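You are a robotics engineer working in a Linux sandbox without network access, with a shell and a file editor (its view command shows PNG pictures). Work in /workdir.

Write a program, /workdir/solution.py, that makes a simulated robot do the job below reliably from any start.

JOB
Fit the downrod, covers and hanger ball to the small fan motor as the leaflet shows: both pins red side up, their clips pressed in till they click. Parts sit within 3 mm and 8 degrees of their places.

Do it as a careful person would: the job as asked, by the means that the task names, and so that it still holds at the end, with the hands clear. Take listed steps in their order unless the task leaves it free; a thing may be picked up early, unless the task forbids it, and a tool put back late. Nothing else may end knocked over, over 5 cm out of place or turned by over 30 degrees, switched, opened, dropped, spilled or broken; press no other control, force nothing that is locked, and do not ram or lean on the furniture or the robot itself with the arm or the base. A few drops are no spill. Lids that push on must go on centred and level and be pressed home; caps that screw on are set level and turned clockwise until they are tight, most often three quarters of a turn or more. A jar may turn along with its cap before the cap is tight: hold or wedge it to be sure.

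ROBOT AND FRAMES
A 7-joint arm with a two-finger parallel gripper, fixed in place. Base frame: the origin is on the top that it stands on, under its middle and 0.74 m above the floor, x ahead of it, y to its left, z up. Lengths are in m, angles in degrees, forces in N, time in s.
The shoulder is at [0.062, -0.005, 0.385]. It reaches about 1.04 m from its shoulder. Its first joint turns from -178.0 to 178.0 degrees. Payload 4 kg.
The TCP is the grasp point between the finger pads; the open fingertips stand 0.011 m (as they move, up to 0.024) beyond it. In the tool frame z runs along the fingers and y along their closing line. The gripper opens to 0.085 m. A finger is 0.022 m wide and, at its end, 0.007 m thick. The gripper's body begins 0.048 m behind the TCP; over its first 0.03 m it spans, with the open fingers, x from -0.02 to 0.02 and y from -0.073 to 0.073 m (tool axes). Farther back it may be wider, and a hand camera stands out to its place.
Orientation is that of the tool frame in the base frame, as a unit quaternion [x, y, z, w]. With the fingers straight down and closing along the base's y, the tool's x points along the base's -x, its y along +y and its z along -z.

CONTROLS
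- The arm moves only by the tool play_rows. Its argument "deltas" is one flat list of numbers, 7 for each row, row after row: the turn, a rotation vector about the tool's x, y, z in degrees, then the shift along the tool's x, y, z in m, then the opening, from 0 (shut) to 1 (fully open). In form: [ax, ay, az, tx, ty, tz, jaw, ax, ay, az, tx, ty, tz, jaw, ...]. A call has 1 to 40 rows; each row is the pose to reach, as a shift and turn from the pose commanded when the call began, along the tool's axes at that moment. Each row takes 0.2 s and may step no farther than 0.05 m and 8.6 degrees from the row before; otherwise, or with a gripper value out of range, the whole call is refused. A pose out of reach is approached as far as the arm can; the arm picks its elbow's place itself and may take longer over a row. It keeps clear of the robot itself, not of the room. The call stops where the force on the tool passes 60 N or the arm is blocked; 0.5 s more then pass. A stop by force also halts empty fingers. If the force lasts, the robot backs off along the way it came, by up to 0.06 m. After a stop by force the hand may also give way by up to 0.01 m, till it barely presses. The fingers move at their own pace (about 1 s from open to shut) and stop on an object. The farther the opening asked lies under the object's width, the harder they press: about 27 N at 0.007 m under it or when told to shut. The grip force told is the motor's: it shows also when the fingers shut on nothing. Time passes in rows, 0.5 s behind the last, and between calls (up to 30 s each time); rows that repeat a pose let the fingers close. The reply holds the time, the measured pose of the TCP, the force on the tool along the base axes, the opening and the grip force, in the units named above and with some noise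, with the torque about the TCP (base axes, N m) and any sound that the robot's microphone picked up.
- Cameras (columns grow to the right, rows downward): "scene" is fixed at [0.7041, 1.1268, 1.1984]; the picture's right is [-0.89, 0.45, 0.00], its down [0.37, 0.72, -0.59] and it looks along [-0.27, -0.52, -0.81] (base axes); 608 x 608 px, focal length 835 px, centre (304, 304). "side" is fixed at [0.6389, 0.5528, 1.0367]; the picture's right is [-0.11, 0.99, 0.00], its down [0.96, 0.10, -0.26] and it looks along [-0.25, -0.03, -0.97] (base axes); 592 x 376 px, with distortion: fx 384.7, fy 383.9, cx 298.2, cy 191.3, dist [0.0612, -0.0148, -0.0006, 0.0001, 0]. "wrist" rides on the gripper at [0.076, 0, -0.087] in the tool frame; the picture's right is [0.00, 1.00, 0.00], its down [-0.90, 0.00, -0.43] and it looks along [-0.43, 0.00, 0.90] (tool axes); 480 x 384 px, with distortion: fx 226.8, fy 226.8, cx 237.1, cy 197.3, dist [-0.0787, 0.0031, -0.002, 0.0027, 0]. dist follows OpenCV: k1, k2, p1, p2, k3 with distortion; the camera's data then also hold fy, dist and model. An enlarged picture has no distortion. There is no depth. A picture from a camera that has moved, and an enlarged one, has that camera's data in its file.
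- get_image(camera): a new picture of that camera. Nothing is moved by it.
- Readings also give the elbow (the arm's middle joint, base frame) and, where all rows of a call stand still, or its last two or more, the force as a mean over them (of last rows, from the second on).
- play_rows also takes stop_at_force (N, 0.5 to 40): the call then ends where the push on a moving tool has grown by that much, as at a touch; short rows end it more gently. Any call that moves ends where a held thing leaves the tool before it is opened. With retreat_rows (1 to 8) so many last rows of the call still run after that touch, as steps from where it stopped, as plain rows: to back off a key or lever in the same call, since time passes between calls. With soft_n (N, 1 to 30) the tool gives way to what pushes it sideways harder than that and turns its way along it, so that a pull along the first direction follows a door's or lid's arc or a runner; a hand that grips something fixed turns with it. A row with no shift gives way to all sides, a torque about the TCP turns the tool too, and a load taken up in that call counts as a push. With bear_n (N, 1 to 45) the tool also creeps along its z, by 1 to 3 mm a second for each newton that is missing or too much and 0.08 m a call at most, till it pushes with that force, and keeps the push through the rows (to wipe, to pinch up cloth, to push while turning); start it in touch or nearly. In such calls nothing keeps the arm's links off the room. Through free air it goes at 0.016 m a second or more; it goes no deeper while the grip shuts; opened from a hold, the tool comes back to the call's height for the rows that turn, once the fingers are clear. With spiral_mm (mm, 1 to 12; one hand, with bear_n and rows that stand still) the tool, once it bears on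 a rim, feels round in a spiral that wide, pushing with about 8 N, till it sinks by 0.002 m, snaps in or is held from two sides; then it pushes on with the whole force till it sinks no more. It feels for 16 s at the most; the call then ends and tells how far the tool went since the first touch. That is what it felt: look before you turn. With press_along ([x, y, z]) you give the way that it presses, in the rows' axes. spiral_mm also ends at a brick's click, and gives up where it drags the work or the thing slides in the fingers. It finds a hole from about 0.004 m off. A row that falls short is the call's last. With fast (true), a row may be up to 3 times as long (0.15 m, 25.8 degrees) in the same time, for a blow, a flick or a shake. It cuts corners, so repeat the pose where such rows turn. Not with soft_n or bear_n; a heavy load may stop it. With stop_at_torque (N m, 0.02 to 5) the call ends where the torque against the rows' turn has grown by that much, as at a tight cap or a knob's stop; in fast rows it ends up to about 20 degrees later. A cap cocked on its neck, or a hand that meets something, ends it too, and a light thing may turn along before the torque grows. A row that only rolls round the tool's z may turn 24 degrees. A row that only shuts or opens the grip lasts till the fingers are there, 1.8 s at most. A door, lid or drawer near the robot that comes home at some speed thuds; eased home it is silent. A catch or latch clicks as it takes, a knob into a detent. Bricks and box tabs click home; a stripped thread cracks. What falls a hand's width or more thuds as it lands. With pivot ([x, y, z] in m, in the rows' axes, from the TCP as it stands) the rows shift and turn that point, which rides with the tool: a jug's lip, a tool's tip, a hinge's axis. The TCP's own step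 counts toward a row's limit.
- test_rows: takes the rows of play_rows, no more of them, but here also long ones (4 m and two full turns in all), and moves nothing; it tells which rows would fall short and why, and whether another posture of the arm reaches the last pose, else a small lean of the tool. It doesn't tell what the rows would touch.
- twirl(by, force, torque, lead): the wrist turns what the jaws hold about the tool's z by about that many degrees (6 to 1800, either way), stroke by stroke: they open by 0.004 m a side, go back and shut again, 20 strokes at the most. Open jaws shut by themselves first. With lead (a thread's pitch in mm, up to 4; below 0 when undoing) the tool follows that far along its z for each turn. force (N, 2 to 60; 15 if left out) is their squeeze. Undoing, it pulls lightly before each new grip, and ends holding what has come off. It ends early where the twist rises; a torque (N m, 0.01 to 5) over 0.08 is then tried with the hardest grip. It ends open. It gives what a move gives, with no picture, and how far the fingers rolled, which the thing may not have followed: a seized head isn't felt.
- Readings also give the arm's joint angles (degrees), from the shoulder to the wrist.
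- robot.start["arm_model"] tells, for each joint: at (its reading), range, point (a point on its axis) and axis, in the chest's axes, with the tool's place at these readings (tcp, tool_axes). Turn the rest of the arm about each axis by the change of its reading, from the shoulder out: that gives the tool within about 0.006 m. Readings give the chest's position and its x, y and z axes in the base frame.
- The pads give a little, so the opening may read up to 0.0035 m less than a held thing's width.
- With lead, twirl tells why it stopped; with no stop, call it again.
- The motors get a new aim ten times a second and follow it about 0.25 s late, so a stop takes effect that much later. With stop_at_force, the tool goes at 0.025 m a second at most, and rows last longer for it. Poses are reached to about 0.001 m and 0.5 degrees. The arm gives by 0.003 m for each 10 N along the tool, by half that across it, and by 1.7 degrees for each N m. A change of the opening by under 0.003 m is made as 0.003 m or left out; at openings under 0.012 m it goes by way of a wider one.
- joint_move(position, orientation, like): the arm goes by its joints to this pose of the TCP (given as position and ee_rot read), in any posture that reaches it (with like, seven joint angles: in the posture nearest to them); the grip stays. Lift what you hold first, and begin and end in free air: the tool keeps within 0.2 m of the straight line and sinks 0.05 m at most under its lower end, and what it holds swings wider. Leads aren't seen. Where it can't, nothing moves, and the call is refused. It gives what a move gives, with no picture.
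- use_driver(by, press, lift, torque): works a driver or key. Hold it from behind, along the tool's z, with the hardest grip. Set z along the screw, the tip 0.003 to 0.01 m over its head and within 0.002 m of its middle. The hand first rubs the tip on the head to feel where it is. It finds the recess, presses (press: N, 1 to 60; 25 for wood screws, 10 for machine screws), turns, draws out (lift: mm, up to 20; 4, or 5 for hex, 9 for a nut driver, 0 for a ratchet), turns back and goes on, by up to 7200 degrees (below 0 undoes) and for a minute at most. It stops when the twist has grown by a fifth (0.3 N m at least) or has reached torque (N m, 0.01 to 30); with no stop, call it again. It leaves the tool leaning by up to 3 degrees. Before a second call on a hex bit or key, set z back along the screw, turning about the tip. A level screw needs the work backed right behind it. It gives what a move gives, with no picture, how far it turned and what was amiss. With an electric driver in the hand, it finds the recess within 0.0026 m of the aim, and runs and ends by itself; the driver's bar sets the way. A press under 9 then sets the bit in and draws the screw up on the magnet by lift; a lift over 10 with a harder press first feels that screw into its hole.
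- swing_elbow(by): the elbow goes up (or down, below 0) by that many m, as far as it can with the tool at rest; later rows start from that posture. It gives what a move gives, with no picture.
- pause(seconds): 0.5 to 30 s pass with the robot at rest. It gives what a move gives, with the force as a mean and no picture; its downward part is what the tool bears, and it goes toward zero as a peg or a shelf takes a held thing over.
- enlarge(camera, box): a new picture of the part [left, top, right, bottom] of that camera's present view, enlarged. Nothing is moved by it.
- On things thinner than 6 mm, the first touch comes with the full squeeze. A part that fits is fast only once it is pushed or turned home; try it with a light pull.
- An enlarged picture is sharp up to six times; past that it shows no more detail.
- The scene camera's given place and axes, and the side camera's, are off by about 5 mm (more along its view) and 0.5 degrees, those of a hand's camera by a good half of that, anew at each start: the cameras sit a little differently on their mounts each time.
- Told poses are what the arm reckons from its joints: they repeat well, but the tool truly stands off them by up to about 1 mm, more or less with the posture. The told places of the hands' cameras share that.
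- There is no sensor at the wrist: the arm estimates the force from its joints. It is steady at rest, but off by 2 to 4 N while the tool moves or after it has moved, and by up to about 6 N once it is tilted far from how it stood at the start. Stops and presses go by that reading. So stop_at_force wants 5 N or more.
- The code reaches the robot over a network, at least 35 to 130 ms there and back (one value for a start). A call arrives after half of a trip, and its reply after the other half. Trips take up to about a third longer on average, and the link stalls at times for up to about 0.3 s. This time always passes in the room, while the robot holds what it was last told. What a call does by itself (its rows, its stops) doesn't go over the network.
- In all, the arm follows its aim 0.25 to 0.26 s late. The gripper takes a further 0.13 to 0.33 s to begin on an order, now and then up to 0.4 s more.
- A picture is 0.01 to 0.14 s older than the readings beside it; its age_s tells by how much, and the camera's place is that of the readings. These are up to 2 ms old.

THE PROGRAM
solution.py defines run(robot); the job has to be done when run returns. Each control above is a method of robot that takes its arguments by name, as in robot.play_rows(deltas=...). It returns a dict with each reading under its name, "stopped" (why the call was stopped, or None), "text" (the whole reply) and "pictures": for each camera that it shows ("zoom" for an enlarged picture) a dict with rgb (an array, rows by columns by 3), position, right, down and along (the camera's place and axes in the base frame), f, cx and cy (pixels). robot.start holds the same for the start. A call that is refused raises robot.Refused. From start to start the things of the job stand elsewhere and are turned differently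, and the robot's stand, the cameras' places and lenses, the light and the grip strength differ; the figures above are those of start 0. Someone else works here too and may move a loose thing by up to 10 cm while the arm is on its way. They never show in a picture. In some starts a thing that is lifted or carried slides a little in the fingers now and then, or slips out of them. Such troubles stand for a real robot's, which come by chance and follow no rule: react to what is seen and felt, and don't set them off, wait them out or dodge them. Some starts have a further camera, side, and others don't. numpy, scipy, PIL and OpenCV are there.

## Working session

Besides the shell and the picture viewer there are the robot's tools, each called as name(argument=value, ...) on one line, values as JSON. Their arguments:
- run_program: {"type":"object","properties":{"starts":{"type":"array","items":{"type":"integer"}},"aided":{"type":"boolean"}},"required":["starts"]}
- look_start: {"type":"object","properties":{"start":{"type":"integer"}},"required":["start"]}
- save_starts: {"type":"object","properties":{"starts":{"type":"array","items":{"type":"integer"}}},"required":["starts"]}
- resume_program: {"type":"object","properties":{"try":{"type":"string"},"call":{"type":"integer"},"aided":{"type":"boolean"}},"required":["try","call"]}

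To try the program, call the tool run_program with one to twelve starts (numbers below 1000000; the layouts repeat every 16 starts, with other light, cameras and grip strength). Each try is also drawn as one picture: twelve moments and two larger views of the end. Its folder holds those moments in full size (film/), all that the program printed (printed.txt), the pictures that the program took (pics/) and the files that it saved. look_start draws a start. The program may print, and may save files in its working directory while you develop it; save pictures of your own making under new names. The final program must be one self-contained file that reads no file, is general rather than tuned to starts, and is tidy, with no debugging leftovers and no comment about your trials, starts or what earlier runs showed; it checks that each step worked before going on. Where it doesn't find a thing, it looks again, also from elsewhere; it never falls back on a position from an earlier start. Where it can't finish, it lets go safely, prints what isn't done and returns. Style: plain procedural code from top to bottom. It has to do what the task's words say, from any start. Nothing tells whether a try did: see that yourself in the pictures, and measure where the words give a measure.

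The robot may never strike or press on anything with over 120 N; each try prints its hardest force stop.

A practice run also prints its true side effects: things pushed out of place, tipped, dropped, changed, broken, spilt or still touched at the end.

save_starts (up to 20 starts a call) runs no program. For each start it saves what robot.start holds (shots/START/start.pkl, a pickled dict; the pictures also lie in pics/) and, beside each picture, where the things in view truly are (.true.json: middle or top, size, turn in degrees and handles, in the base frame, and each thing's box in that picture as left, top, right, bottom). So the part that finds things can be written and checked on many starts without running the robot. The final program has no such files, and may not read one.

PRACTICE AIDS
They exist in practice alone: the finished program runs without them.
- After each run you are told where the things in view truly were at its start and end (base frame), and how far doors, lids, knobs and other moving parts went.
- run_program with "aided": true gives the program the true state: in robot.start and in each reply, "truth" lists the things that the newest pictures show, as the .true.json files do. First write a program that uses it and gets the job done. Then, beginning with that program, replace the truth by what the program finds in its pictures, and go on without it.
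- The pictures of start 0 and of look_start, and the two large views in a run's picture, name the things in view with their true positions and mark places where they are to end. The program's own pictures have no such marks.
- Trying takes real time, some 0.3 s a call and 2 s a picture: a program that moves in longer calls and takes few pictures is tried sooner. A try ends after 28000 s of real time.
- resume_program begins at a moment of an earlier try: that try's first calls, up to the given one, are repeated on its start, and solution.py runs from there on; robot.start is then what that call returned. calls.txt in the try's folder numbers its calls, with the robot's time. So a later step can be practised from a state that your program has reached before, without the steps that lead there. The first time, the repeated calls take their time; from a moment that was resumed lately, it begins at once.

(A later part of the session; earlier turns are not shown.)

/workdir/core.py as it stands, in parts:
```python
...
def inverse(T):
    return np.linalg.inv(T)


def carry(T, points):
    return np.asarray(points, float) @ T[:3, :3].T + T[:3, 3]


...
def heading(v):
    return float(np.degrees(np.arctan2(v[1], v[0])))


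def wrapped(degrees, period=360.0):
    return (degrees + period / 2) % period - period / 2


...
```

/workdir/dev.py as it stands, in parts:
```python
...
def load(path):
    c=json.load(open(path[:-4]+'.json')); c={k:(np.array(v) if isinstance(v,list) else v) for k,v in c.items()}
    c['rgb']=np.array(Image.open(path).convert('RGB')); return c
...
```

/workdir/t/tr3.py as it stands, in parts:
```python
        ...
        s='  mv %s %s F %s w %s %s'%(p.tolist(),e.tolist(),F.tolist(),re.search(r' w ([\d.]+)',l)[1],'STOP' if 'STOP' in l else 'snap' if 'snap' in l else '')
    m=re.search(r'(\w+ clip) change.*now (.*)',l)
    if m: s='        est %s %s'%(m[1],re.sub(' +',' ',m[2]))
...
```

```bash
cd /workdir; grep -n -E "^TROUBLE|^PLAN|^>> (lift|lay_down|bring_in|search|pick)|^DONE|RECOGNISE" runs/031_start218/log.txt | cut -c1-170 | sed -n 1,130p
```

```text
38:>> search
51:RECOGNISE cover True False [ 299.8 -153.9    9. ] [-44.6  -0.   -0. ] cpu 1
57:RECOGNISE rod True None [175.  65.   9.] [25.  0.  0.] cpu 0
63:RECOGNISE ball True False [276.4  58.3   9. ] [-32.6  -0.   -0. ] cpu 3
70:RECOGNISE lower pin True False [ 118.4 -201.7   16.5] [-128.6   -6.6    0. ] cpu 6
83:RECOGNISE canopy True False [-233.2   32.9    9. ] [-44.6  -0.   -0. ] cpu 0
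89:RECOGNISE ring True False [-154.6 -181.4    9. ] [-44.6  -0.   -0. ] cpu 1
96:RECOGNISE upper pin True False [ -79.2 -136.6   16.5] [159.4  -6.6   0. ] cpu 3
98:PLAN rod cpu 4 ('[  0.    0.  148.5] [  0.   0. 180.]', 'w 21 cost 0', 'direct short 0 roll 0')
99:>> pick rod
120:>> lift rod
130:>> bring_in rod
183:DONE rod [-0.2  0.8  0.3] [ 0.5  1.  90.8] [0.2 0.1 0.1]
185:PLAN lower pin cpu 1 None
186:PLAN lower pin cpu 0 None
187:PLAN lower pin cpu 0 None
188:PLAN lower pin cpu 0 None
189:PLAN lower pin cpu 1 ('[18.6  0.  23.3] [  0.  18. 180.]', 'w 12 cost 10', 'direct short 14 roll 0')
190:>> pick lower pin
212:>> lift lower pin
223:>> bring_in lower pin
228:TROUBLE the lower pin slipped out of the fingers
231:>> search
245:RECOGNISE lower pin True True [168.1   8.1  16.5] [ 39.4  -6.6 -90. ] cpu 3
246:PLAN lower pin cpu 0 None
247:PLAN lower pin cpu 0 None
248:PLAN lower pin cpu 0 None
249:PLAN lower pin cpu 0 None
250:PLAN lower pin cpu 0 None
251:PLAN lower pin cpu 1 ('[18.6  0.  20.2] [  0.  18. 180.]', 'w 12 cost -2', 'direct short 14 roll 0')
252:>> pick lower pin
273:>> lift lower pin
283:>> bring_in lower pin
285:TROUBLE the lower pin slipped out of the fingers
288:>> search
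302:RECOGNISE lower pin True True [ -68.9 -136.7   16.5] [159.4  -6.6   0. ] cpu 3
303:PLAN lower pin cpu 0 None
304:PLAN lower pin cpu 0 None
305:PLAN lower pin cpu 0 None
306:PLAN lower pin cpu 0 None
307:PLAN lower pin cpu 1 ('[18.6  0.  20.2] [  0.  18. 180.]', 'w 12 cost -2', 'direct short 14 roll 0')
308:>> pick lower pin
329:>> lift lower pin
339:>> bring_in lower pin
341:TROUBLE the lower pin slipped out of the fingers
344:>> search
358:RECOGNISE lower pin True True [-115.6 -122.1   16.5] [-68.6  -6.6 -90. ] cpu 4
359:PLAN lower pin cpu 0 None
360:PLAN lower pin cpu 0 None
361:PLAN lower pin cpu 0 None
362:PLAN lower pin cpu 0 None
363:PLAN lower pin cpu 0 None
364:PLAN lower pin cpu 0 None
365:PLAN lower pin cpu 9 ('[15.6 20.3 -0. ] [-10.   0.  90.]', 'w 14 cost -10', 'place [ -84.7 -155.2   15.2] [-107.3   -4.3   88.5]')
366:>> pick lower pin
387:>> lift lower pin
397:>> lay_down lower pin
422:RECOGNISE lower pin True True [ -84.3 -155.2   16. ] [-107.3   -4.2   88.6] cpu 3
423:PLAN lower pin cpu 0 None
424:PLAN lower pin cpu 0 None
425:PLAN lower pin cpu 0 None
426:PLAN lower pin cpu 0 None
427:PLAN lower pin cpu 0 None
428:PLAN lower pin cpu 0 None
429:PLAN lower pin cpu 1 ('[ 5.5 21.2 19.8] [ 90.  45. 180.]', 'w 11 cost 24', 'place [ -95.8 -138.7   16.5] [175.4  -6.6   0. ]')
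430:>> pick lower pin
452:>> lift lower pin
455:TROUBLE the lower pin slipped out of the fingers
458:>> search
472:RECOGNISE lower pin True True [-107.3 -142.1   16.5] [-116.6   -6.6   90. ] cpu 3
473:PLAN lower pin cpu 0 None
474:PLAN lower pin cpu 0 None
475:PLAN lower pin cpu 0 None
476:PLAN lower pin cpu 0 None
477:PLAN lower pin cpu 0 None
478:PLAN lower pin cpu 0 None
479:PLAN lower pin cpu 32 ('[ 11.5  -0.  -21.7] [ 0.  0. -0.]', 'w 12 cost -12', 'place [ -65.2 -146.    16.4] [-22.2  -4.2 176.3]')
480:>> pick lower pin
499:PLAN lower pin cpu 0 None
500:PLAN lower pin cpu 0 None
501:PLAN lower pin cpu 0 None
502:PLAN lower pin cpu 0 None
503:PLAN lower pin cpu 0 None
504:PLAN lower pin cpu 0 None
505:PLAN lower pin cpu 37 ('[ 15.6  -0.  -20.3] [  0. -10.  -0.]', 'w 12 cost -10', 'place [ -68.1 -150.6   16. ] [-41.5  -5.4 179.9]')
506:>> pick lower pin
527:>> lift lower pin
543:>> lay_down lower pin
567:RECOGNISE lower pin True True [ -67.8 -150.5   16.1] [-41.5  -5.  179.9] cpu 3
568:PLAN lower pin cpu 0 None
569:PLAN lower pin cpu 0 None
570:PLAN lower pin cpu 0 None
571:PLAN lower pin cpu 0 None
572:PLAN lower pin cpu 0 None
573:PLAN lower pin cpu 0 None
574:PLAN lower pin cpu 24 ('[-21.8  -0.  -21.8] [-0. 40. -0.]', 'w 6 cost 399', 'place [ -80. -140.   20.] [-74.9  90.  -90.3]')
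575:>> pick lower pin
596:>> lift lower pin
612:>> lay_down lower pin
638:RECOGNISE lower pin True True [ -80.3 -139.7   20.2] [-46.6  89.7 -61.9] cpu 3
639:PLAN lower pin cpu 0 None
640:PLAN lower pin cpu 0 None
641:PLAN lower pin cpu 0 None
642:PLAN lower pin cpu 0 None
643:PLAN lower pin cpu 0 None
644:PLAN lower pin cpu 0 None
645:PLAN lower pin cpu 3 ('[-34.9   0.   20.7] [  0. -55. 180.]', 'w 6 cost 58', 'place [-284.2 -121.3   16.5] [-4.6 -6.6 -0. ]')
646:>> pick lower pin
665:PLAN lower pin cpu 0 None
666:PLAN lower pin cpu 0 None
667:PLAN lower pin cpu 0 None
668:PLAN lower pin cpu 0 None
669:PLAN lower pin cpu 0 None
670:PLAN lower pin cpu 0 None
671:PLAN lower pin cpu 3 ('[-34.9   0.   21.7] [  0. -55. 180.]', 'w 6 cost 308', 'place [-284.2 -121.3   16.5] [-4.6 -6.6 -0. ]')
672:>> pick lower pin
693:>> lift lower pin
715:>> lay_down lower pin
722:TROUBLE the lower pin slipped out of the fingers
725:>> search
740:RECOGNISE lower pin True True [-290.3 -120.6   16.5] [ 3.4 -6.6 -0. ] cpu 3
741:PLAN lower pin cpu 0 None
742:PLAN lower pin cpu 0 None
743:PLAN lower pin cpu 0 None
744:PLAN lower pin cpu 0 None
745:PLAN lower pin cpu 1 ('[18.6  0.  20.2] [  0.  18. 180.]', 'w 12 cost -2', 'direct short 14 roll 0')
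746:>> pick lower pin
767:>> lift lower pin
777:PLAN lower pin cpu 0 None
778:PLAN lower pin cpu 0 None
```

```bash
cd /workdir && sed -n '212,230p;273,287p;329,343p;452,457p;715,724p' runs/031_start218/log.txt | grep -v "view\|enlarge" | sed 's/  */ /g' | cut -c1-220; grep -n -E "^TROUBLE|^PLAN.*cost|^>> (lift|lay_down|bring_in|search|pick)|^DONE|RECOGNISE" runs/031_start218/log.txt | cut -c1-170 | awk -F: '$1>776'
```

```text
>> lift lower pin
 #107 play_ {'stop_at_force': 20} t 161.2 [ 101.8 -220.3 43.2] [-130.6 26.5 -179.4] F [-2. -0. -0.4] w 12.1 
 #108 play_ t 163.4 [ 101.4 -220.5 73.9] [-130.7 26.4 -179.3] F [-1.5 0.1 0.3] w 12.1 
 #109 play_ {'stop_at_force': 10} t 167.8 [ 152.4 -145.6 73.6] [-130.6 26.4 -179.5] F [-2.2 0.6 2.1] w 12.1 
 #110 pause {'seconds': 0.6} t 169.0 [ 152.4 -145.7 74.1] [-130.6 26.5 -179.4] F [-1.8 -0.1 1.8] w 12.1 
OBSERVE ok ['lower pin'] [] 0.90 [[0.92, 1.0], [0.89, 0.93]] drift [ 1.8 -0.4 0.2] [-0.1 -0. -0. ]
 lower pin change [-0.5 -0. 0.1] [-1. -0. 1.] now [ 165.2 -130.9 53.7] [-131.9 8.6 1.4] 
>> bring_in lower pin
 #113 play_ t 174.4 [ 133. -130.9 340.1] [-130.6 26.4 -179.5] F [-0.1 -0. 0.4] w 12.1 
 REFUSED joint_move it found no way there; nothing moved [ 31. 61. 3. 22. 4. 115. 18.]
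 #114 test_rows every row is in reach
 #115 play_ t 176.6 [115.5 -81.6 326.5] [ -90.7 16.4 -174.3] F [-1.2 -1.9 1.9] w 4.3 STOP row 7: the held thing left the tool; th {'heard': 'thud'} 
TROUBLE the lower pin slipped out of the fingers
>> recover lower pin
 #116 play_ t 178.9 [ 90.4 -85.1 369.3] [ -90.8 16.5 -174.4] F [-0.6 0.6 2.2] w 4.3 
>> lift lower pin
 #137 play_ {'stop_at_force': 20} t 224.5 [ -95.1 -127.7 52.5] [154.5 11.3 177.9] F [-0.1 -0.6 -0.7] w 12.1 
 #138 play_ t 226.7 [ -94.7 -127.1 83.2] [154.5 11.3 177.9] F [ 0.4 -1.1 -0.9] w 12.1 
 #139 pause {'seconds': 0.6} t 227.8 [ -94.7 -127.1 83.1] [154.5 11.2 177.9] F [ 0.2 -1.2 -0.9] w 12.1 
OBSERVE ok ['lower pin'] [] 0.86 [[0.84, 1.0], [0.87, 1.0]] drift [-0.2 -0.7 -0.6] [ 0. -0.1 0. ]
 lower pin change [-0.7 -0.1 -0.1] [ 0.4 0.3 -1.2] now [ -79.5 -133.8 61.3] [155.5 -6.4 -3.3] 
>> bring_in lower pin
 #142 play_ t 231.2 [ -95. -127.5 150.3] [154.4 11.3 177.9] F [0.4 0.6 0.2] w 4.7 STOP row 4: the held thing left the tool; th 
TROUBLE the lower pin slipped out of the fingers
>> recover lower pin
 #143 play_ t 233.5 [ -94.8 -127.5 201.1] [154.5 11.3 177.9] F [-0.9 0.6 0.4] w 4.7 
>> lift lower pin
 #164 play_ {'stop_at_force': 20} t 282.8 [ -86. -130.7 51.6] [158.7 11.3 178.3] F [ 0. -0. -0.3] w 12.1 
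 #165 play_ t 284.9 [ -85.8 -131.1 83.1] [158.7 11.3 178.3] F [ 0.6 0.9 -0.8] w 12.1 
 #166 pause {'seconds': 0.6} t 286.2 [ -85.9 -131.3 82.9] [158.7 11.3 178.3] F [ 0.7 0.9 -0.8] w 12.1 
OBSERVE ok ['lower pin'] [] 0.85 [[0.88, 1.0], [0.83, 1.0]] drift [-0.3 -0.6 -0.6] [-0. -0. -0.]
 lower pin change [-0.9 -0.2 -0. ] [-1. 0.6 1. ] now [ -70.6 -136.6 61.5] [158.2 -6. -0.6] 
>> bring_in lower pin
 #169 play_ t 289.8 [ -85.7 -131.5 206.2] [158.7 11.5 178.4] F [1. 0.7 0.4] w 3.7 STOP row 6: the held thing left the tool; th {'heard': 'thud'} 
TROUBLE the lower pin slipped out of the fingers
>> recover lower pin
 #170 play_ t 292.1 [ -85.6 -131.3 256.3] [158.7 11.3 178.3] F [ 2.1 -0.1 0.7] w 3.7 
>> lift lower pin
 #224 play_ {'stop_at_force': 20} t 394.9 [-102.8 -153.7 50.6] [-12.8 -43.5 173.5] F [1.6 0.1 0. ] w 11.2 
 #225 play_ t 397.2 [-103.2 -153.8 82.2] [-12.8 -43.5 173.5] F [2.7 0.7 0.8] w 4.0 STOP row 7: the held thing left the tool; th 
TROUBLE the lower pin slipped out of the fingers
>> recover lower pin
 #226 play_ t 399.5 [-102.9 -153.6 132.6] [-12.8 -43.5 173.5] F [2.5 0.8 0.6] w 4.0 
>> lay_down lower pin
 #344 play_ t 662.5 [ -58.6 -131.4 280.5] [ 16. 36.9 -179.9] F [-0.3 0.7 -0.6] w 5.6 
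 #345 joint t 667.7 [-302.3 -501.1 229.1] [ 1.9 7.8 139. ] F [ 4. -0.5 -1.7] w 5.6 [-21 46 0 87 66 22 13]
 REFUSED joint_move it found no way there; nothing moved [-63. 32. -1. 134. 111. -63. -16.]
 #346 test_rows every row is in reach
 #347 play_ t 672.8 [-320.1 -118. 279.9] [ -3.6 -59.1 179.6] F [ 0.9 -2. 1. ] w 5.6 
 #348 play_ t 674.1 [-319.3 -118.6 203.3] [ -3.7 -59.2 179.8] F [ 1.1 -1.7 3.7] w 0.0 STOP row 4: the held thing left the tool; th {'heard': 'thud'} 
TROUBLE the lower pin slipped out of the fingers
>> recover lower pin
 #349 play_ t 676.4 [-319.9 -118.1 253.4] [ -3.6 -58.9 179.5] F [-0.1 0.1 2.4] w 0.0 
779:PLAN lower pin cpu 0 ('[21.6 -0.3 21.7] [  -0.    17.7 -179.5]', 'w 12 cost -2', 'direct short 14 roll 0')
780:>> bring_in lower pin
906:PLAN lower pin cpu 1 ('[20.9  0.  16.8] [  0.  25. 180.]', 'w 12 cost -6', 'direct short 0 roll 0')
907:>> pick lower pin
983:DONE lower pin [-0.4  0.9  2.5] [ 15.6   0.1 106.1] [-0.3 -1.4  2. ]
985:PLAN lower clip cpu 5 ('[-0.  24.8 51.6] [ 90.  25. 180.]', 'w 1 cost 25', 'direct short 0 roll 0')
986:>> pick lower clip
997:TROUBLE the lower clip is not seen where it was
1016:>> search
1030:RECOGNISE lower clip False None [-145.  -115.2   13.7] [0. 0. 0.] cpu 0
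1036:RECOGNISE lower clip True True [-401.4  -37.     9. ] [-116.6   -0.     0. ] cpu 2
1037:PLAN lower clip cpu 3 ('[-0.  26.8 47.5] [ 90.  32. 180.]', 'w 1 cost 25', 'direct short 0 roll 0')
1038:>> pick lower clip
1048:TROUBLE the lower clip is not seen where it was
1067:>> search
1082:RECOGNISE lower clip False None [-145.  -115.2   13.7] [0. 0. 0.] cpu 0
1088:RECOGNISE lower clip True True [-316.9 -198.1    9. ] [-92.6  -0.    0. ] cpu 1
1089:PLAN lower clip cpu 5 ('[-0.  28.7 45.7] [ 90.  40. 180.]', 'w 1 cost 26', 'direct short 0 roll 0')
1090:>> pick lower clip
1100:TROUBLE the lower clip is not seen where it was
1119:>> search
1133:RECOGNISE lower clip False None [-145.  -115.2   13.7] [0. 0. 0.] cpu 1
1139:RECOGNISE lower clip True True [   2.3 -199.1    9. ] [87.4  0.  -0. ] cpu 1
1141:PLAN lower clip cpu 4 ('[-0.  26.8 49. ] [ 90.  32. 180.]', 'w 1 cost 26', 'direct short 0 roll 0')
1142:>> pick lower clip
1173:>> lift lower clip
1183:>> bring_in lower clip
1303:DONE lower clip [0.1 0.6 3.4] [-20.   -1.4  96.6] [-2.4  0.5 -1.4]
1305:PLAN ball cpu 8 ('[-2.6 -0.7 53.5] [ 15. -12. 180.]', 'w 32 cost 12', 'direct short 0 roll 0')
1306:>> pick ball
1329:>> lift ball
1339:>> bring_in ball
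1406:DONE ball [-0.3  0.8  0.4] [ -0.   -0.4 194.4] [0.9 0.1 0.1]
1409:PLAN upper pin cpu 10 ('[ 11.5 -21.7   0. ] [  0.   0. -90.]', 'w 14 cost -12', 'place [ -95.9 -141.    15.3] [-176.5   -4.2  -87.2]')
1410:>> pick upper pin
1432:>> lift upper pin
1442:>> lay_down upper pin
1467:RECOGNISE upper pin True True [ -94.8 -141.2   15.1] [-176.7   -4.1  -87.2] cpu 4
1469:PLAN upper pin cpu 3 ('[  5.5 -21.2  19.8] [ 90. -45. 180.]', 'w 11 cost 24', 'place [ -78.5 -155.8   16.5] [-84.6  -6.6   0. ]')
1470:>> pick upper pin
1492:>> lift upper pin
1502:>> lay_down upper pin
1531:RECOGNISE upper pin True True [ -78.  -156.3   16.2] [-84.7  -6.4  -0.1] cpu 4
1532:PLAN upper pin cpu 3 ('[11.5  0.  21.7] [  0.   0. 180.]', 'w 12 cost -12', 'direct short 0 roll 0')
1533:>> pick upper pin
1555:>> lift upper pin
1571:>> bring_in upper pin
1742:DONE upper pin [0.4 0.5 2. ] [ 14.6   0.3 226.3] [ 2.  -1.  -1.6]
1744:PLAN upper clip cpu 4 ('[-0.   5.  58.5] [ 90.   0. 180.]', 'w 1 cost 5', 'direct short 0 roll 0')
1745:>> pick upper clip
1756:TROUBLE the upper clip is not seen where it was
1774:>> search
1787:RECOGNISE upper clip False None [-145.  -115.2   13.7] [0. 0. 0.] cpu 0
1793:RECOGNISE upper clip False None [-205.  -115.2   13.7] [0. 0. 0.] cpu 0
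1799:RECOGNISE upper clip False True [-202.5 -196.6    9. ] [-92.6  -0.    0. ] cpu 2
1805:RECOGNISE upper clip True True [-253.5 -196.6    9. ] [-92.6  -0.    0. ] cpu 2
1806:PLAN upper clip cpu 6 ('[ 0.  5. 57.] [-90.   0. 180.]', 'w 1 cost 0', 'direct short 0 roll 0')
1807:>> pick upper clip
1817:TROUBLE the upper clip is not seen where it was
1835:>> search
1848:RECOGNISE upper clip False None [-145.  -115.2   13.7] [0. 0. 0.] cpu 0
1854:RECOGNISE upper clip False None [-205.  -115.2   13.7] [0. 0. 0.] cpu 1
1860:RECOGNISE upper clip False True [-109.2 -198.     9. ] [99.4  0.  -0. ] cpu 2
1866:RECOGNISE upper clip False True [-314.8 -198.8    9. ] [75.4  0.  -0. ] cpu 1
1872:RECOGNISE upper clip False True [  75.8 -197.8    9. ] [99.4  0.  -0. ] cpu 2
1878:RECOGNISE upper clip True True [-455.   -60.6    9. ] [51.4  0.  -0. ] cpu 1
1882:>> search
1895:RECOGNISE upper clip False None [-145.  -115.2   13.7] [0. 0. 0.] cpu 0
1901:RECOGNISE upper clip False None [-205.  -115.2   13.7] [0. 0. 0.] cpu 0
1907:RECOGNISE upper clip False True [-345.  -200.7    9. ] [-80.6  -0.    0. ] cpu 1
1913:RECOGNISE upper clip True True [-249.5 -198.     9. ] [99.4  0.  -0. ] cpu 1
1914:PLAN upper clip cpu 3 ('[-0.  5. 57.] [ 90.   0. 180.]', 'w 1 cost 0', 'direct short 0 roll 0')
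1915:>> pick upper clip
1947:TROUBLE the fingers did not close on the upper clip
1966:>> search
1979:RECOGNISE upper clip False None [-145.  -115.2   13.7] [0. 0. 0.] cpu 0
1985:RECOGNISE upper clip False None [-205.  -115.2   13.7] [0. 0. 0.] cpu 1
1991:RECOGNISE upper clip True True [-319.9 -198.5    9. ] [87.4  0.  -0. ] cpu 1
1992:PLAN upper clip cpu 3 ('[ 0.  5. 57.] [-90.   0. 180.]', 'w 1 cost 0', 'direct short 0 roll 0')
1993:>> pick upper clip
2024:TROUBLE the fingers did not close on the upper clip
2043:>> search
2056:RECOGNISE upper clip False None [-145.  -115.2   13.7] [0. 0. 0.] cpu 0
2062:RECOGNISE upper clip False None [-205.  -115.2   13.7] [0. 0. 0.] cpu 0
2068:RECOGNISE upper clip True True [-408.9  -40.2    9. ] [27.4  0.  -0. ] cpu 1
2072:>> search
2085:RECOGNISE upper clip False None [-145.  -115.2   13.7] [0. 0. 0.] cpu 0
2091:RECOGNISE upper clip False None [-205.  -115.2   13.7] [0. 0. 0.] cpu 0
2097:RECOGNISE upper clip False True [-362.5    0.9    9. ] [171.4   0.    0. ] cpu 1
2103:RECOGNISE upper clip True True [-145.7 -112.3    9.7] [ 105.1  -90.  -161.7] cpu 1
2107:TROUBLE there is no way to take the upper clip
```

```bash
cd /workdir && cat > t/when.py <<'E'
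# prints a loose thing's true place each time it changes: t.when RUN WORD
import sys,pickle,glob
from dev import *
run,word=sys.argv[1:3]; seen=[]
for f in sorted(glob.glob(f'runs/{run}/view*.pkl')):
    d=pickle.load(open(f,'rb'))
    if 'board' not in d['things']: continue
    K=d['things']['board'][0]
    for t in d['truth'] or []:
        if word in t['name']:
            c=carry(inverse(K),1000*np.array(t['centre']))
            near=[s for s in seen if np.linalg.norm(s[0]-c)<2.5]
            if near: near[0][2]=(f[-7:-4],d['call'])
            elif c[2]<60 or len(sys.argv)>3: seen.append([c,(f[-7:-4],d['call']),None,round(wrapped(t['yaw']-heading(K[:3,0]))),t.get('tilt')])
for s in seen: print(np.round(s[0],1),*s[1:])
E
python3 -m t.when 031_start218 clip
```

```text
[-205.1 -114.6   34. ] ('003', 5) ('224', 554) 0 2
[-144.2 -114.6   34. ] ('003', 5) ('068', 168) 0 2
[-198.8 -118.9   34. ] ('004', 9) ('008', 19) 0 2
[-138.  -118.5   34. ] ('004', 9) ('008', 19) 0 2
[-160.1  -91.5   19. ] ('069', 176) ('421', 986) 142 117
```

```bash
cd /workdir && rm -f v/a.png && sed -n 986,1036p runs/031_start218/log.txt | grep -v "enlarge" | sed 's/  */ /g' | cut -c1-170 && sed -n 135,250p src/g_find.py
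```

```text
>> pick lower clip
 #462 play_ t 801.9 [ 58.3 1.5 310.3] [ 1.4 16. -179.4] F [0.6 0.6 1.2] w 23.9 
 #463 joint t 809.2 [-186.2 -111.2 310.1] [179.9 24.9 179.9] F [-0.5 -1.1 -0.4] w 23.9 [ -32 16 -23 114 -23 38 -107]
 #464 play_ t 811.6 [-185.9 -111. 109.2] [-179.9 24.9 180. ] F [ 0.9 -1.8 0.3] w 23.9 
 #465 pause {'seconds': 0.6} t 812.7 [-185.7 -110.9 109.5] [-179.9 24.9 180. ] F [ 0.9 -1.8 0.3] w 23.9 
 view 186 wrist
 view 187 scene
OBSERVE BAD ['lower clip'] [] 0.40 [[0.11, 0.69], [0.55, 0.7]] drift [0. 0. 0.] [0. 0. 0.]
 lower clip change [-0. 0. 0.] [0. 0. 0.] now [-145. -115.2 13.7] [0. 0. 0.] 
TROUBLE the lower clip is not seen where it was
>> recover lower clip
 #468 play_ t 815.4 [-185.8 -111. 159.1] [-179.9 24.9 180. ] F [ 0.3 0.3 -0.8] w 23.9 
>> inspect_pin lower pin
 #469 play_ t 819.2 [-186. -111.8 340.1] [-179.9 24.9 -179.9] F [ 0.1 -0.4 0.3] w 23.9 
 #470 joint t 826.7 [ 43.3 0.3 339.6] [ -0.1 -0.1 180. ] F [-0. 0. 0.4] w 23.9 [25 39 -2 63 1 78 18]
 #471 play_ t 828.2 [ 43. -0.1 227.8] [ -0.1 0. 179.9] F [ 0.6 -1.8 1.5] w 23.9 
 #472 pause {'seconds': 0.6} t 829.4 [ 43.1 -0.1 228. ] [ -0.1 -0.1 180. ] F [ 1.1 -1.3 1.7] w 23.9 
 view 188 wrist
 view 189 scene
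OBSERVE ok ['motor'] [] 0.81 [[0.61, 0.69], [0.96, 0.72]] drift [ 0.2 0.2 -0.6] [-0. 0. -0.]
 motor change [-0.4 0.2 -0. ] [0.9 0. 0. ] now [-0.4 0.5 -0. ] [ 0.9 -0. 0. ] 
 view 190 wrist
 view 191 scene
LIKELIEST lower pin of 48 q 0.82 colour 0.94 [ 16.6 0.6 106.7] [0.6 0.4 0.3] cpu 3
>> search
 #477 play_ t 835.1 [ 43.4 0.2 310.1] [ -0.1 -0.2 179.9] F [-0.3 0.6 1.2] w 23.9 
 #478 joint t 837.7 [-185.3 -78.3 354.5] [-40. -10. 179.9] F [ 1.3 -0.6 -0.8] w 23.9 [ 4 10 -1 106 0 54 0]
 #479 pause {'seconds': 0.6} t 838.9 [-185. -78.2 354.4] [-39.9 -9.9 179.9] F [ 1.6 -0.6 -0.7] w 23.9 
 view 192 wrist
 view 193 wrist
 view 194 scene
LIKELIEST lower clip of 1 q 0.74 colour 1.00 [-143.2 -116.4 18.1] [-1.2 0.5 3.3] cpu 0
RECOGNISE lower clip False None [-145. -115.2 13.7] [0. 0. 0.] cpu 0
 view 195 wrist
 view 196 scene
LIKELIEST lower clip of 7 q 0.78 colour 1.00 [-415.3 -33.8 0.2] [-112.3 -3. 0.1] cpu 1
RECOGNISE lower clip True True [-401.4 -37. 9. ] [-116.6 -0. 0. ] cpu 2

def attitudes(part, fallen):
    """For each way that a part may rest, its poses turned about the vertical."""
    found = []
    for rest in rests(part)[:None if fallen else 1]:
        upright, large = abs(rest[2, 2]) > 0.999, SHAPES[part]["bound"][1] > 50
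        step = 360 if upright and part not in ("ball", "clip") else 5 if large else 12
        rolls = (0, 90, 180, 270) if part == "pin" and rest[2, 2] > 0.9 else (0,)
        found.append([turn(Z, yaw) @ rest @ turn(X, roll) for yaw in range(0, 180 if upright and part != "clip" else 360, step) for roll in rolls])
    return found


def scan(view, part, spots, poses, reach):
    """Slides the part in each pose over the picture, up to reach mm from each spot. Returns pairs of score and pose."""
    shape, eye, found = SHAPES[part], eye_pose(view)[:3, 3], []
    for spot, pose in product(spots, poses):
        body = dict(T=shift(spot) @ pose, shape=shape, held=False)
        points, tangents = edges_from(shape, carry(inverse(body["T"]), eye))
        chosen = np.linspace(0, len(points) - 1, 130).astype(int)
        chosen = chosen[~hidden(carry(body["T"], points[chosen]), eye, shape, body["T"])]
        score, jump = match(view, part, body, points[chosen], tangents[chosen], reach)
        middle = carry(body["T"], shape["bound"][0])
        found.append((score, shift(on_plane(view, project(view, middle) + jump, middle[2]) - middle) @ body["T"]))
    return found


def best_first(found, least):
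    return [T for score, T in sorted(found, key=lambda pair: -pair[0]) if score > least]


def sweep(view, part, fallen):
    """Scans all of the board and the table round it that the view shows. Returns poses, the likeliest first."""
    found = []
    for poses in attitudes(part, fallen):
        pitch = np.clip(2600 / carry(poses[0], SHAPES[part]["skin"])[:, 2].max(), 25, 130)
        spots = carry(kit(), [(x + pitch / 2, y + pitch / 2, BOARD_TOP) for x in np.arange(-450, 450, pitch)
                              for y in np.arange(-225, 165, pitch)])
        found += scan(view, part, spots[in_picture(view, project(view, spots), -pitch / 3)], poses, 0.6 * pitch)
    return best_first(found, 0.25)


def variants(part, T, eye):
    """Guesses at a part that is seen at about T: turned about its axis and, at the board's edge, tilted."""
    shape = SHAPES[part]
    middle = carry(T, shape["bound"][0])
    edge = np.abs(carry(inverse(kit()), middle)[:2] - SHAPES["board"]["bound"][0][:2]) - [360, 160]
    astride = bool(abs(edge.max()) < shape["bound"][1])
    if part == "pin":
        tilts = [turn(np.cross(Z, T[:3, 0]), tilt) for tilt in (0, -6, -12, 9, 17, 24)]
        spins = [turn(X, roll) for roll in (0, 90, 180, 270)]
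    else:
        tilts = [turn(kit()[:3, 1 - np.argmax(edge)], tilt) for tilt in (0, 12, -12)]
        spins = [turn(Z, spin) for spin in (range(0, 180, 15) if part in ("rod", "ball") else (0,))]
    guesses = []
    for (tilt, on_table), spin in product([(tilts[0], True)] * astride + [(tilt, False) for tilt in tilts[:9 if astride else 1]], spins):
        pose = turned_about(T @ spin, middle, tilt)
        for _ in range(4):
            gap = carry(pose, shape["skin"])[:, 2].min() if on_table else floor_distance(part, pose)
            pose = shift((middle - eye) * gap / (eye[2] - middle[2])) @ pose
        guesses.append(doubt_resting(dict(T=pose, shape=shape, held=False), [3, 3, 2, *[5 if astride else 2] * 2, 8]))
    return guesses


def recognise(name, T, fallen=None):
    """Looks closely for a part at T or, if told whether it may have fallen, in any pose there. Returns whether it is found."""
    part, shape = kind(name), SHAPES[kind(name)]
    middle = carry(T, shape["bound"][0])
    views = both_cameras(middle, frame_size(shape) + 15)
    guesses = [doubt_resting(dict(T=T, shape=shape, held=False), [3, 3, 2, 2, 2, 8])]
    if fallen is not None:
        poses = [pose for poses in attitudes(part, fallen) for pose in poses]
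        rough = best_first(scan(views[0], part, [[*middle[:2], BOARD_TOP]], poses, 20), 0.15)[:4]
        guesses = [guess for pose in rough for guess in variants(part, pose, eye_pose(views[0])[:3, 3])]
    if not guesses:
        return False
    quality, likeness, body = likeliest(views, name, guesses, resting=fallen is not None)
    if part == "pin":   # the gleam along its shank passes for an edge
        nudged = [turned_about(body["T"], body["T"][:3, 3], turn(Z, yaw)) for yaw in np.linspace(-7, 7, 5)]
        quality, likeness, body = likeliest(views, name, [doubt_resting(dict(body, T=T), [2, 2, 2, 3, 3, 4]) for T in nudged], True)
    alike = max(quality * likeness, quality - 0.3) > (0.78 if part == "clip" else 0.6)
    in_view = sum(len(outline(view, body, bystanders(name))[0]) for view in views) > 0.5 * len(shape["lines"])
    if found := alike and in_view and is_vacant(name, body["T"]):
        things[name] = dict(body, quality=quality)
    return found


def look_for(name, view, poses, fallen):
    """Looks at the part's holder and then at the first few different places of these poses. Returns whether it is found."""
    if any(recognise(name, T) for T in holder_poses(name)):
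        return True
    tried = []
    for T in poses():
        middle = carry(T, SHAPES[kind(name)]["bound"][0])
        new = len(tried) < 4 and all(np.linalg.norm(middle - other) > 20 for other in tried)
        if new and is_vacant(name, T) and len(in_sight(view, middle[None], bystanders(name))):
            tried.append(middle)
            if recognise(name, T, fallen):
                return True
    return False


def search(names, near=()):
    """Looks down on the table from one place after another, first over the given points, till the parts are found."""
    missing, fallen = list(names), len(near) > 0
    lookouts = [carry(inverse(kit()), point)[:2] for point in near]
    for x, y in lookouts + [(230, -50), (-230, -50), (0, -130), (330, -150), (-330, -150), (150, 60), (-150, 60)]:
        with suppress(Trouble):
            over(x, y)
            view = mosaic()
            swept = cache(lambda part: sweep(view, part, fallen))
            missing = [name for name in missing if not look_for(name, view, lambda: swept(kind(name)), fallen)]
        if not missing:
            return
    raise Impasse("not found: " + ", ".join(missing))
```

```bash
cd /workdir && grep -h "^TROUBLE" runs/0{17,19,25,26,27,29,30,31}_start*/log.txt | sort | uniq -c | sort -rn; echo; for f in runs/0{17,19,25,26,27,29,30,31}_start*/log.txt; do s=$(grep "slipped out" $f | sed 's/TROUBLE the //; s/ slipped.*//' | tr '\n' ','); [ -n "$s" ] && echo "${f:5:12} $(grep -c 'INJECT drop' $f) $s"; done
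```

```text
    113 TROUBLE the upper clip did not click
     21 TROUBLE the arm found no clear way
     19 TROUBLE the lower pin slipped out of the fingers
     17 TROUBLE the lower clip did not click
     14 TROUBLE there is no way to reach the upper clip
      9 TROUBLE the upper pin slipped out of the fingers
      9 TROUBLE the upper clip could not be fitted
      9 TROUBLE the lower clip is not seen where it was
      7 TROUBLE there is no way to take the upper pin
      7 TROUBLE there is no way to take the upper clip
      7 TROUBLE the upper pin does not slide home
      6 TROUBLE the canopy slipped out of the fingers
      5 TROUBLE there is no way to take the lower clip
      5 TROUBLE the lower pin does not slide home
      4 TROUBLE the upper pin is not seen where it was
      4 TROUBLE the upper clip is not seen where it was
      4 TROUBLE the rod slipped out of the fingers
      4 TROUBLE the ring slipped out of the fingers
      4 TROUBLE the fingers did not close on the upper pin
      4 TROUBLE the ball slipped out of the fingers
      3 TROUBLE the lower pin is not seen where it was
      3 TROUBLE the fingers did not close on the upper clip
      3 TROUBLE the fingers did not close on the lower clip
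      3 TROUBLE the canopy is not seen where it was
      2 TROUBLE the upper clip slipped out of the fingers
      2 TROUBLE the lower clip does not find the pin's hole
      2 TROUBLE the cover slipped out of the fingers
      2 TROUBLE not found: upper pin
      2 TROUBLE not found: lower pin
      1 TROUBLE there is no way to take the ring
      1 TROUBLE there is no way to take the lower pin
      1 TROUBLE there is no way to reach the lower clip
      1 TROUBLE the upper pin could not be fitted
      1 TROUBLE the lower pin could not be fitted
      1 TROUBLE the lower clip could not be fitted
      1 TROUBLE the hand met something on its way to the upper pin
      1 TROUBLE the ball does not slide home
      1 TROUBLE the arm was stopped on its way
      1 TROUBLE not found: canopy

017_start130 0 upper clip,
017_start132 0 upper pin,
017_start137 0 lower pin,lower pin,
019_start169 0 lower pin,cover,
025_start181 1 canopy,canopy,upper pin,
025_start182 0 ball,
025_start183 0 lower pin,lower pin,
025_start185 2 ring,ball,
025_start186 1 rod,
025_start187 2 cover,upper clip,
026_start190 0 canopy,
026_start191 0 upper pin,
027_start204 0 lower pin,lower pin,lower pin,upper pin,upper pin,
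027_start208 0 canopy,canopy,
027_start210 0 canopy,
029_start213 0 upper pin,
029_start214 0 ball,
029_start217 0 rod,lower pin,
029_start220 0 lower pin,
029_start223 0 lower pin,lower pin,
030_start175 0 upper pin,
030_start191 0 ring,
030_start222 0 rod,lower pin,upper pin,
030_start224 0 ring,ring,
030_start225 0 rod,
030_start226 0 lower pin,
031_start218 0 lower pin,lower pin,lower pin,lower pin,lower pin,
031_start225 0 ball,upper pin,
```

```bash
cd /workdir && for n in 175 220 225 226 227 212 224; do echo "== $n"; awk '/^>> set_clip upper|^>> find_hole upper/{p=1} p' runs/031_start$n/log.txt | grep -E "^TRUE spring clip \[.* 23|^>> (press_from|square_up|right_pin)|^TROUBLE|^DONE|^LIKELIEST upper clip" | sed 's/  */ /g' | cut -c1-120; done
```

```text
== 175
TRUE spring clip [-19.6 3.3 237.9] yaw -16.0 tilt 5
LIKELIEST upper clip of 25 q 0.96 colour 1.00 [-22.4 -1.5 217.9] [-16. 1.9 -5.4] cpu 1
>> square_up upper clip
TRUE spring clip [-20.6 3.3 237.9] yaw -1.0 tilt 5
LIKELIEST upper clip of 25 q 0.96 colour 1.00 [-21.9 -1.4 217.8] [-1.4 1. -4.9] cpu 1
>> press_from_above upper clip
TROUBLE the upper clip did not click
LIKELIEST upper clip of 25 q 0.97 colour 1.00 [-22.3 -1.1 216.2] [0.9 6.8 1.8] cpu 2
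>> square_up upper clip
TRUE spring clip [-18.6 2.3 235.9] yaw 2.0 tilt 1
LIKELIEST upper clip of 25 q 0.95 colour 1.00 [-19.8 -1.6 216.3] [ 1. -0.6 -1.1] cpu 2
>> press_from_above upper clip
TRUE spring clip [-17.6 1.3 237.9] yaw 2.0 tilt 4
LIKELIEST upper clip of 5 q 0.97 colour 1.00 [-18.9 -1.5 217.2] [1.4 0.4 3. ] cpu 1
DONE upper clip [0.2 0.8 3.4] [-19.1 -1.3 217.1] [0.9 0.9 3.2]
== 220
TRUE spring clip [-20.4 3.5 238. ] yaw 0.0 tilt 5
LIKELIEST upper clip of 25 q 0.97 colour 1.00 [-20.9 -0.9 218. ] [-0.2 1.1 -5.4] cpu 1
>> press_from_above upper clip
TRUE spring clip [-19.7 1.4 237. ] yaw 1.0 tilt 4
LIKELIEST upper clip of 5 q 0.95 colour 1.00 [-20.7 -2.4 217.4] [ 0.6 0.3 -4. ] cpu 1
DONE upper clip [-2.4 2.1 4.8] [-19.8 -2.3 216.1] [ 1.2 0.6 -4.1]
== 225
TRUE spring clip [-20.1 2.5 237.9] yaw 0.2 tilt 5
LIKELIEST upper clip of 25 q 0.97 colour 1.00 [-19.9 -1.1 217.1] [-0.3 -1.3 -4.8] cpu 1
>> press_from_above upper clip
TRUE spring clip [-21.1 0.5 236.9] yaw 11.2 tilt 0
LIKELIEST upper clip of 5 q 0.97 colour 1.00 [-20.8 -1.2 216.1] [10.2 -0. -0. ] cpu 1
DONE upper clip [0. 0.2 9.1] [-20.6 -1.8 215.5] [10.7 -0.2 0.1]
== 226
TRUE spring clip [-21. 3.4 237.9] yaw 3.0 tilt 4
LIKELIEST upper clip of 25 q 0.95 colour 1.00 [-20.3 -1.4 217.9] [ 3.2 -0.3 -4. ] cpu 1
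>> press_from_above upper clip
TRUE spring clip [-21. 1.4 237.9] yaw 8.0 tilt 7
LIKELIEST upper clip of 5 q 0.92 colour 1.00 [-21. -0. 217.4] [ 7.4 -0.1 6.7] cpu 1
>> right_pin upper clip
TRUE spring clip [-21. 2.4 237.9] yaw 8.0 tilt 0
LIKELIEST upper clip of 5 q 0.93 colour 1.00 [-21. -1. 217.3] [ 7.7 0.7 -0.1] cpu 1
DONE upper clip [0. 0.1 6.8] [-21. -1. 217.1] [ 7.9 0.7 -0. ]
== 227
TRUE spring clip [-22.6 5.2 237.9] yaw -5.0 tilt 4
LIKELIEST upper clip of 25 q 0.99 colour 1.00 [-22.3 -1.2 218.3] [-5.6 0.8 -5. ] cpu 1
>> press_from_above upper clip
TRUE spring clip [-22.6 3.7 236.9] yaw 4.0 tilt 3
LIKELIEST upper clip of 5 q 0.97 colour 1.00 [-22.4 -0.2 217.5] [2.7 0.2 2.6] cpu 1
DONE upper clip [-0.1 0.7 5.3] [-21.8 -0.2 216.8] [3.6 0.5 2.6]
== 212
TRUE spring clip [-22.2 2.5 238.2] yaw 1.0 tilt 4
LIKELIEST upper clip of 25 q 0.98 colour 1.00 [-21.3 -1.6 216.8] [-0.1 0.5 -4.8] cpu 1
>> press_from_above upper clip
TRUE spring clip [-22.2 1. 238.2] yaw -0.0 tilt 3
LIKELIEST upper clip of 5 q 0.94 colour 1.00 [-21. -1. 215.8] [-0.9 -0.1 2.3] cpu 1
DONE upper clip [0.1 0.6 3.3] [-20.9 -1.7 215.3] [-1.1 0.2 2.6]
== 224
TRUE spring clip [-22.4 4.5 237.7] yaw 12.1 tilt 6
LIKELIEST upper clip of 25 q 0.97 colour 1.00 [-19.9 -0.4 217.8] [11.5 -1.6 -5.3] cpu 1
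>> square_up upper clip
TRUE spring clip [-20.4 4.5 237.7] yaw 0.1 tilt 6
LIKELIEST upper clip of 25 q 0.98 colour 1.00 [-21.1 -0.6 217.7] [-0.7 3. -6. ] cpu 1
>> press_from_above upper clip
TRUE spring clip [-20.4 2.5 236.7] yaw -7.9 tilt 2
LIKELIEST upper clip of 5 q 0.97 colour 1.00 [-21. -1.4 217.2] [-7.1 0.1 -2.8] cpu 1
DONE upper clip [-0.9 1.2 7.2] [-20.1 -1.4 216.3] [-7.6 0.5 -3. ]
```

```bash
cd /workdir && for n in 224 225; do echo == $n; awk '/^>> press_from_above upper/{p=1} /^>> inspect_clip/{if(p)exit} p' runs/031_start$n/log.txt | grep -E "play_|ball change" | sed 's/  */ /g; s/change.*now//; s/{.stop_at_force.: 8}//' | cut -c1-130; done
```

```text
== 224
 #514 play_ t 663.0 [-61.8 1.7 312.5] [178.8 25.2 180. ] F [-0.4 2.3 2.3] w 0.0 
 #515 play_ t 664.5 [-61.3 2.7 339.4] [178.8 25.2 180. ] F [0.5 2.2 2.5] w 0.0 
 #517 play_ t 673.6 [-19.9 13.1 316.6] [ -1.2 -0.1 167.7] F [-0.4 2.7 1.8] w 0.0 
 ball  [ 0.1 -0.5 195. ] [-1.3 -0.2 0. ] misfit [-0.2 1.2 0.3]
 #521 play_  t 678.0 [-19.6 12. 296.3] [ -1.2 -0.1 167.7] F [-0.4 0.4 1. ] w 0.0 
 ball  [ 0.4 -0.1 195. ] [-1.3 -0.2 0. ] misfit [-0.2 2. 0.3]
 #525 play_  t 683.0 [-19.7 12.4 285.2] [ -1.1 0.1 167.2] F [0.4 1.9 0.4] w 0.0 
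 #526 play_ t 684.0 [-19.7 12.3 284.4] [ -1.1 0.1 167.2] F [-0. 1.9 0.2] w 0.0 
 ball  [ 0.3 -0.1 195. ] [-1.2 -0.2 0. ] misfit [-0.2 1.5 0.3]
 #530 play_ t 686.6 [-19.6 12.3 283.2] [ -1.1 0.1 167.2] F [0.1 1.9 0.1] w 0.0 
 ball  [ 0.3 -0.2 195. ] [-1.2 -0.2 0. ] misfit [-0.2 1.6 0.3]
 #534 play_ t 689.2 [-19.6 12.4 281.9] [ -1.1 0.1 167.2] F [0.1 2. 0.5] w 0.0 
 ball  [ 0.4 -0.2 195. ] [-1.2 -0.2 0. ] misfit [-0.2 1.6 0.3]
 #538 play_ t 691.8 [-19.3 12.7 281.2] [ -1.1 0.1 167.2] F [-0.4 2.1 2.5] w 0.0 
 ball  [ -0.3 -3.1 195. ] [-1.2 -0.2 0. ] misfit [-0.2 2.2 0.3]
 #542 play_ t 695.5 [-20.2 8.4 281.5] [ -1.1 0.1 167.2] F [0.4 1.7 0.8] w 0.0 
 ball  [ -0. -0.9 195. ] [-1.2 -0.2 0. ] misfit [-0.2 3.5 0.2]
 #546 play_ t 698.7 [-19.9 11.2 281.1] [ -1.1 0.1 167.2] F [0.5 1.8 0.2] w 0.0 
 ball  [ -0.3 -3.2 195. ] [-1.2 -0.2 0. ] misfit [-0.2 1.8 0.3]
 #550 play_ t 701.9 [-20.2 9. 281.3] [ -1.1 0.1 167.2] F [0.1 1.8 0.5] w 0.0 
 ball  [ -1.3 -3.4 195. ] [-1.2 -0.2 0. ] misfit [-0.2 0.7 0.3]
 #554 play_ t 705.1 [-21.2 7.5 281. ] [ -1.1 0.1 167.2] F [1. 1.7 2.3] w 0.0 
 ball  [ -2.1 -3.7 195. ] [-1.2 -0.2 0. ] misfit [-0.2 0.8 0.3]
 #558 play_ t 708.3 [-22.4 8.2 279.9] [ -1.1 0.1 167.2] F [1. 2.2 2.8] w 0.0 
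 ball  [ -2.2 -6.1 195. ] [-1.2 -0.2 0. ] misfit [-0.2 2.1 0.3]
 #562 play_ t 711.9 [-21.6 5.8 280.8] [ -1.1 0.1 167.2] F [0.5 2.6 3.4] w 0.0 
 ball  [ -2.3 -6.4 195. ] [-1.2 -0.2 0. ] misfit [-0.2 1.3 0.3]
 #566 play_ t 714.8 [-21.8 4.7 280.8] [ -1.2 0. 167.3] F [0.3 2.7 4.5] w 0.0 
 ball  [ -2.4 -6.5 195. ] [-1.2 -0.2 0. ] misfit [-0.2 1.5 0.3]
 #570 play_ t 717.7 [-21.7 5.2 280.5] [ -1.2 0. 167.3] F [0.3 3.2 5.9] w 0.0 
 ball  [ -2.5 -6.4 195. ] [-1.2 -0.2 0. ] misfit [-0.2 1.5 0.3]
 #574 play_ t 720.8 [-21.5 4.7 280.5] [ -1.2 -0. 167.3] F [0.1 3.7 7.4] w 0.0 
 ball  [ -2.5 -6.5 195. ] [-1.2 -0.2 0. ] misfit [-0.2 1.4 0.3]
 #578 play_ t 723.7 [-21.5 5.4 280.1] [ -1.2 -0. 167.3] F [0.1 4.1 8.8] w 0.0 
 ball  [ -2.5 -6.6 195. ] [-1.2 -0.2 0. ] misfit [-0.2 1.5 0.3]
 #582 play_ t 726.8 [-22.4 4.9 278.3] [ -1.2 -0. 167.3] F [0.1 4.2 8.3] w 0.0 {'heard': 'snap'} 
 #583 play_ t 728.6 [-22.6 7.7 290.1] [ -1.2 0. 167.3] F [0.2 1.5 0.3] w 0.0 
 #584 play_ t 730.5 [-22. 8.2 330.1] [ -1.2 0. 167.3] F [ 0.1 2. -0.2] w 0.0 
== 225
 #627 play_ t 846.2 [-61. -0.9 310.3] [-178.5 25.2 -179.8] F [-0.1 0.2 1.8] w 0.0 
 #628 play_ t 847.8 [-61.6 -0.8 340.7] [-178.5 25.2 -179.8] F [ 0.3 0.4 -0.5] w 0.0 
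 #630 play_ t 856.5 [-20.4 10.1 316.5] [ 1.4 -0.1 169.3] F [-0.5 1. 0.3] w 0.0 
 ball  [ -0.5 0.3 194. ] [0.6 0. 0.1] misfit [-1.1 1.1 0.9]
 #634 play_  t 861.0 [-19.7 9.6 295.7] [ 1.5 0.4 169. ] F [1.2 1. 0.6] w 0.0 
 ball  [ -0.6 0.5 194. ] [0.6 0. 0.1] misfit [-1.1 1.2 0.9]
 #638 play_  t 866.1 [-19.6 9.8 286.1] [ 1.8 0.2 169.2] F [0.9 0.2 1.6] w 0.0 
 #639 play_ t 867.3 [-20. 10.2 285.1] [ 1.8 0.2 169.2] F [-1. 0.9 -0.3] w 0.0 
 ball  [ -0.8 0.5 194. ] [0.6 0. 0.1] misfit [-1.1 1.4 0.9]
 #643 play_ t 870.1 [-19.8 10.2 284. ] [ 1.8 0.2 169.2] F [-0.3 0.2 0.4] w 0.0 
 ball  [ -0.9 0.7 194. ] [0.6 0. 0.1] misfit [-1.1 1.2 0.9]
 #647 play_ t 873.0 [-19.8 9. 282.4] [ 1.8 0.2 169.2] F [ 0.7 -0.7 1.6] w 0.0 
 ball  [ -1.1 0.8 194. ] [0.6 0. 0.1] misfit [-1.1 1.3 0.9]
 #651 play_ t 875.7 [-19.4 9.5 281.4] [ 1.8 0.2 169.2] F [ 0.6 -0.4 1. ] w 0.0 
 ball  [ -1.2 0.7 194. ] [0.6 0. 0.1] misfit [-1.1 1.5 0.9]
 #655 play_ t 878.3 [-19.4 9.6 281. ] [ 1.8 0.2 169.2] F [0.7 1.1 2.2] w 0.0 
 ball  [ -1.5 -1.3 194. ] [0.6 0. 0.1] misfit [-1.1 3.2 0.9]
 #659 play_ t 881.8 [-19.4 6. 281.2] [ 1.6 0.1 169.2] F [-0. 0.4 1.4] w 0.0 
 ball  [ -2.2 -1.6 194. ] [0.6 0. 0.1] misfit [-1.1 1.6 0.9]
 #663 play_ t 885.2 [-21. 6.4 280.6] [ 1.8 0.2 169.2] F [ 0.4 -0.2 4.7] w 0.0 
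 ball  [ -2.7 -2.5 194. ] [0.6 0. 0.1] misfit [-1.1 2.1 0.9]
 #667 play_ t 888.6 [-20.6 5.1 280.7] [ 1.8 0.2 169.2] F [0.5 0.6 5. ] w 0.0 
 ball  [ -2.7 -3.4 194. ] [0.6 0. 0.1] misfit [-1.1 2.3 0.9]
 #671 play_ t 892.2 [-21.3 4.3 280.2] [ 1.8 0. 169.2] F [0.2 1.3 7.3] w 0.0 
 ball  [ -2.7 -3.4 194. ] [0.6 0. 0.1] misfit [-1.1 1.5 0.9]
 #675 play_ t 895.4 [-21.3 4. 280. ] [ 1.8 0. 169.1] F [0.1 2. 8.7] w 0.0 
 ball  [ -2.7 -3.4 194. ] [0.6 0. 0.1] misfit [-1.1 1.5 0.9]
 #679 play_ t 898.8 [-21.5 3.4 279.8] [ 1.9 -0.1 169.1] F [ 0.7 3.3 10.8] w 0.0 
 ball  [ -2.7 -3.4 194. ] [0.6 0. 0.1] misfit [-1.1 1.5 0.9]
 #683 play_ t 902.3 [-22.1 4.6 279.3] [ 1.9 -0.1 169.1] F [-0.4 2.4 11.9] w 0.0 
 ball  [ -2.7 -3.4 194. ] [0.6 0. 0.1] misfit [-1.1 1.5 0.9]
 #687 play_ t 905.5 [-21.8 3.9 278.5] [ 1.8 0. 169.1] F [-2.9 3.9 12.4] w 0.0 {'heard': 'snap'} 
 #688 play_ t 907.5 [-21.8 6. 290.7] [ 1.8 0. 169.2] F [ 0.5 0.1 -0.9] w 0.0 
 #689 play_ t 909.5 [-21.9 6.6 330.8] [ 1.8 0. 169.2] F [ 0.6 -0.6 -0.7] w 0.0 
```

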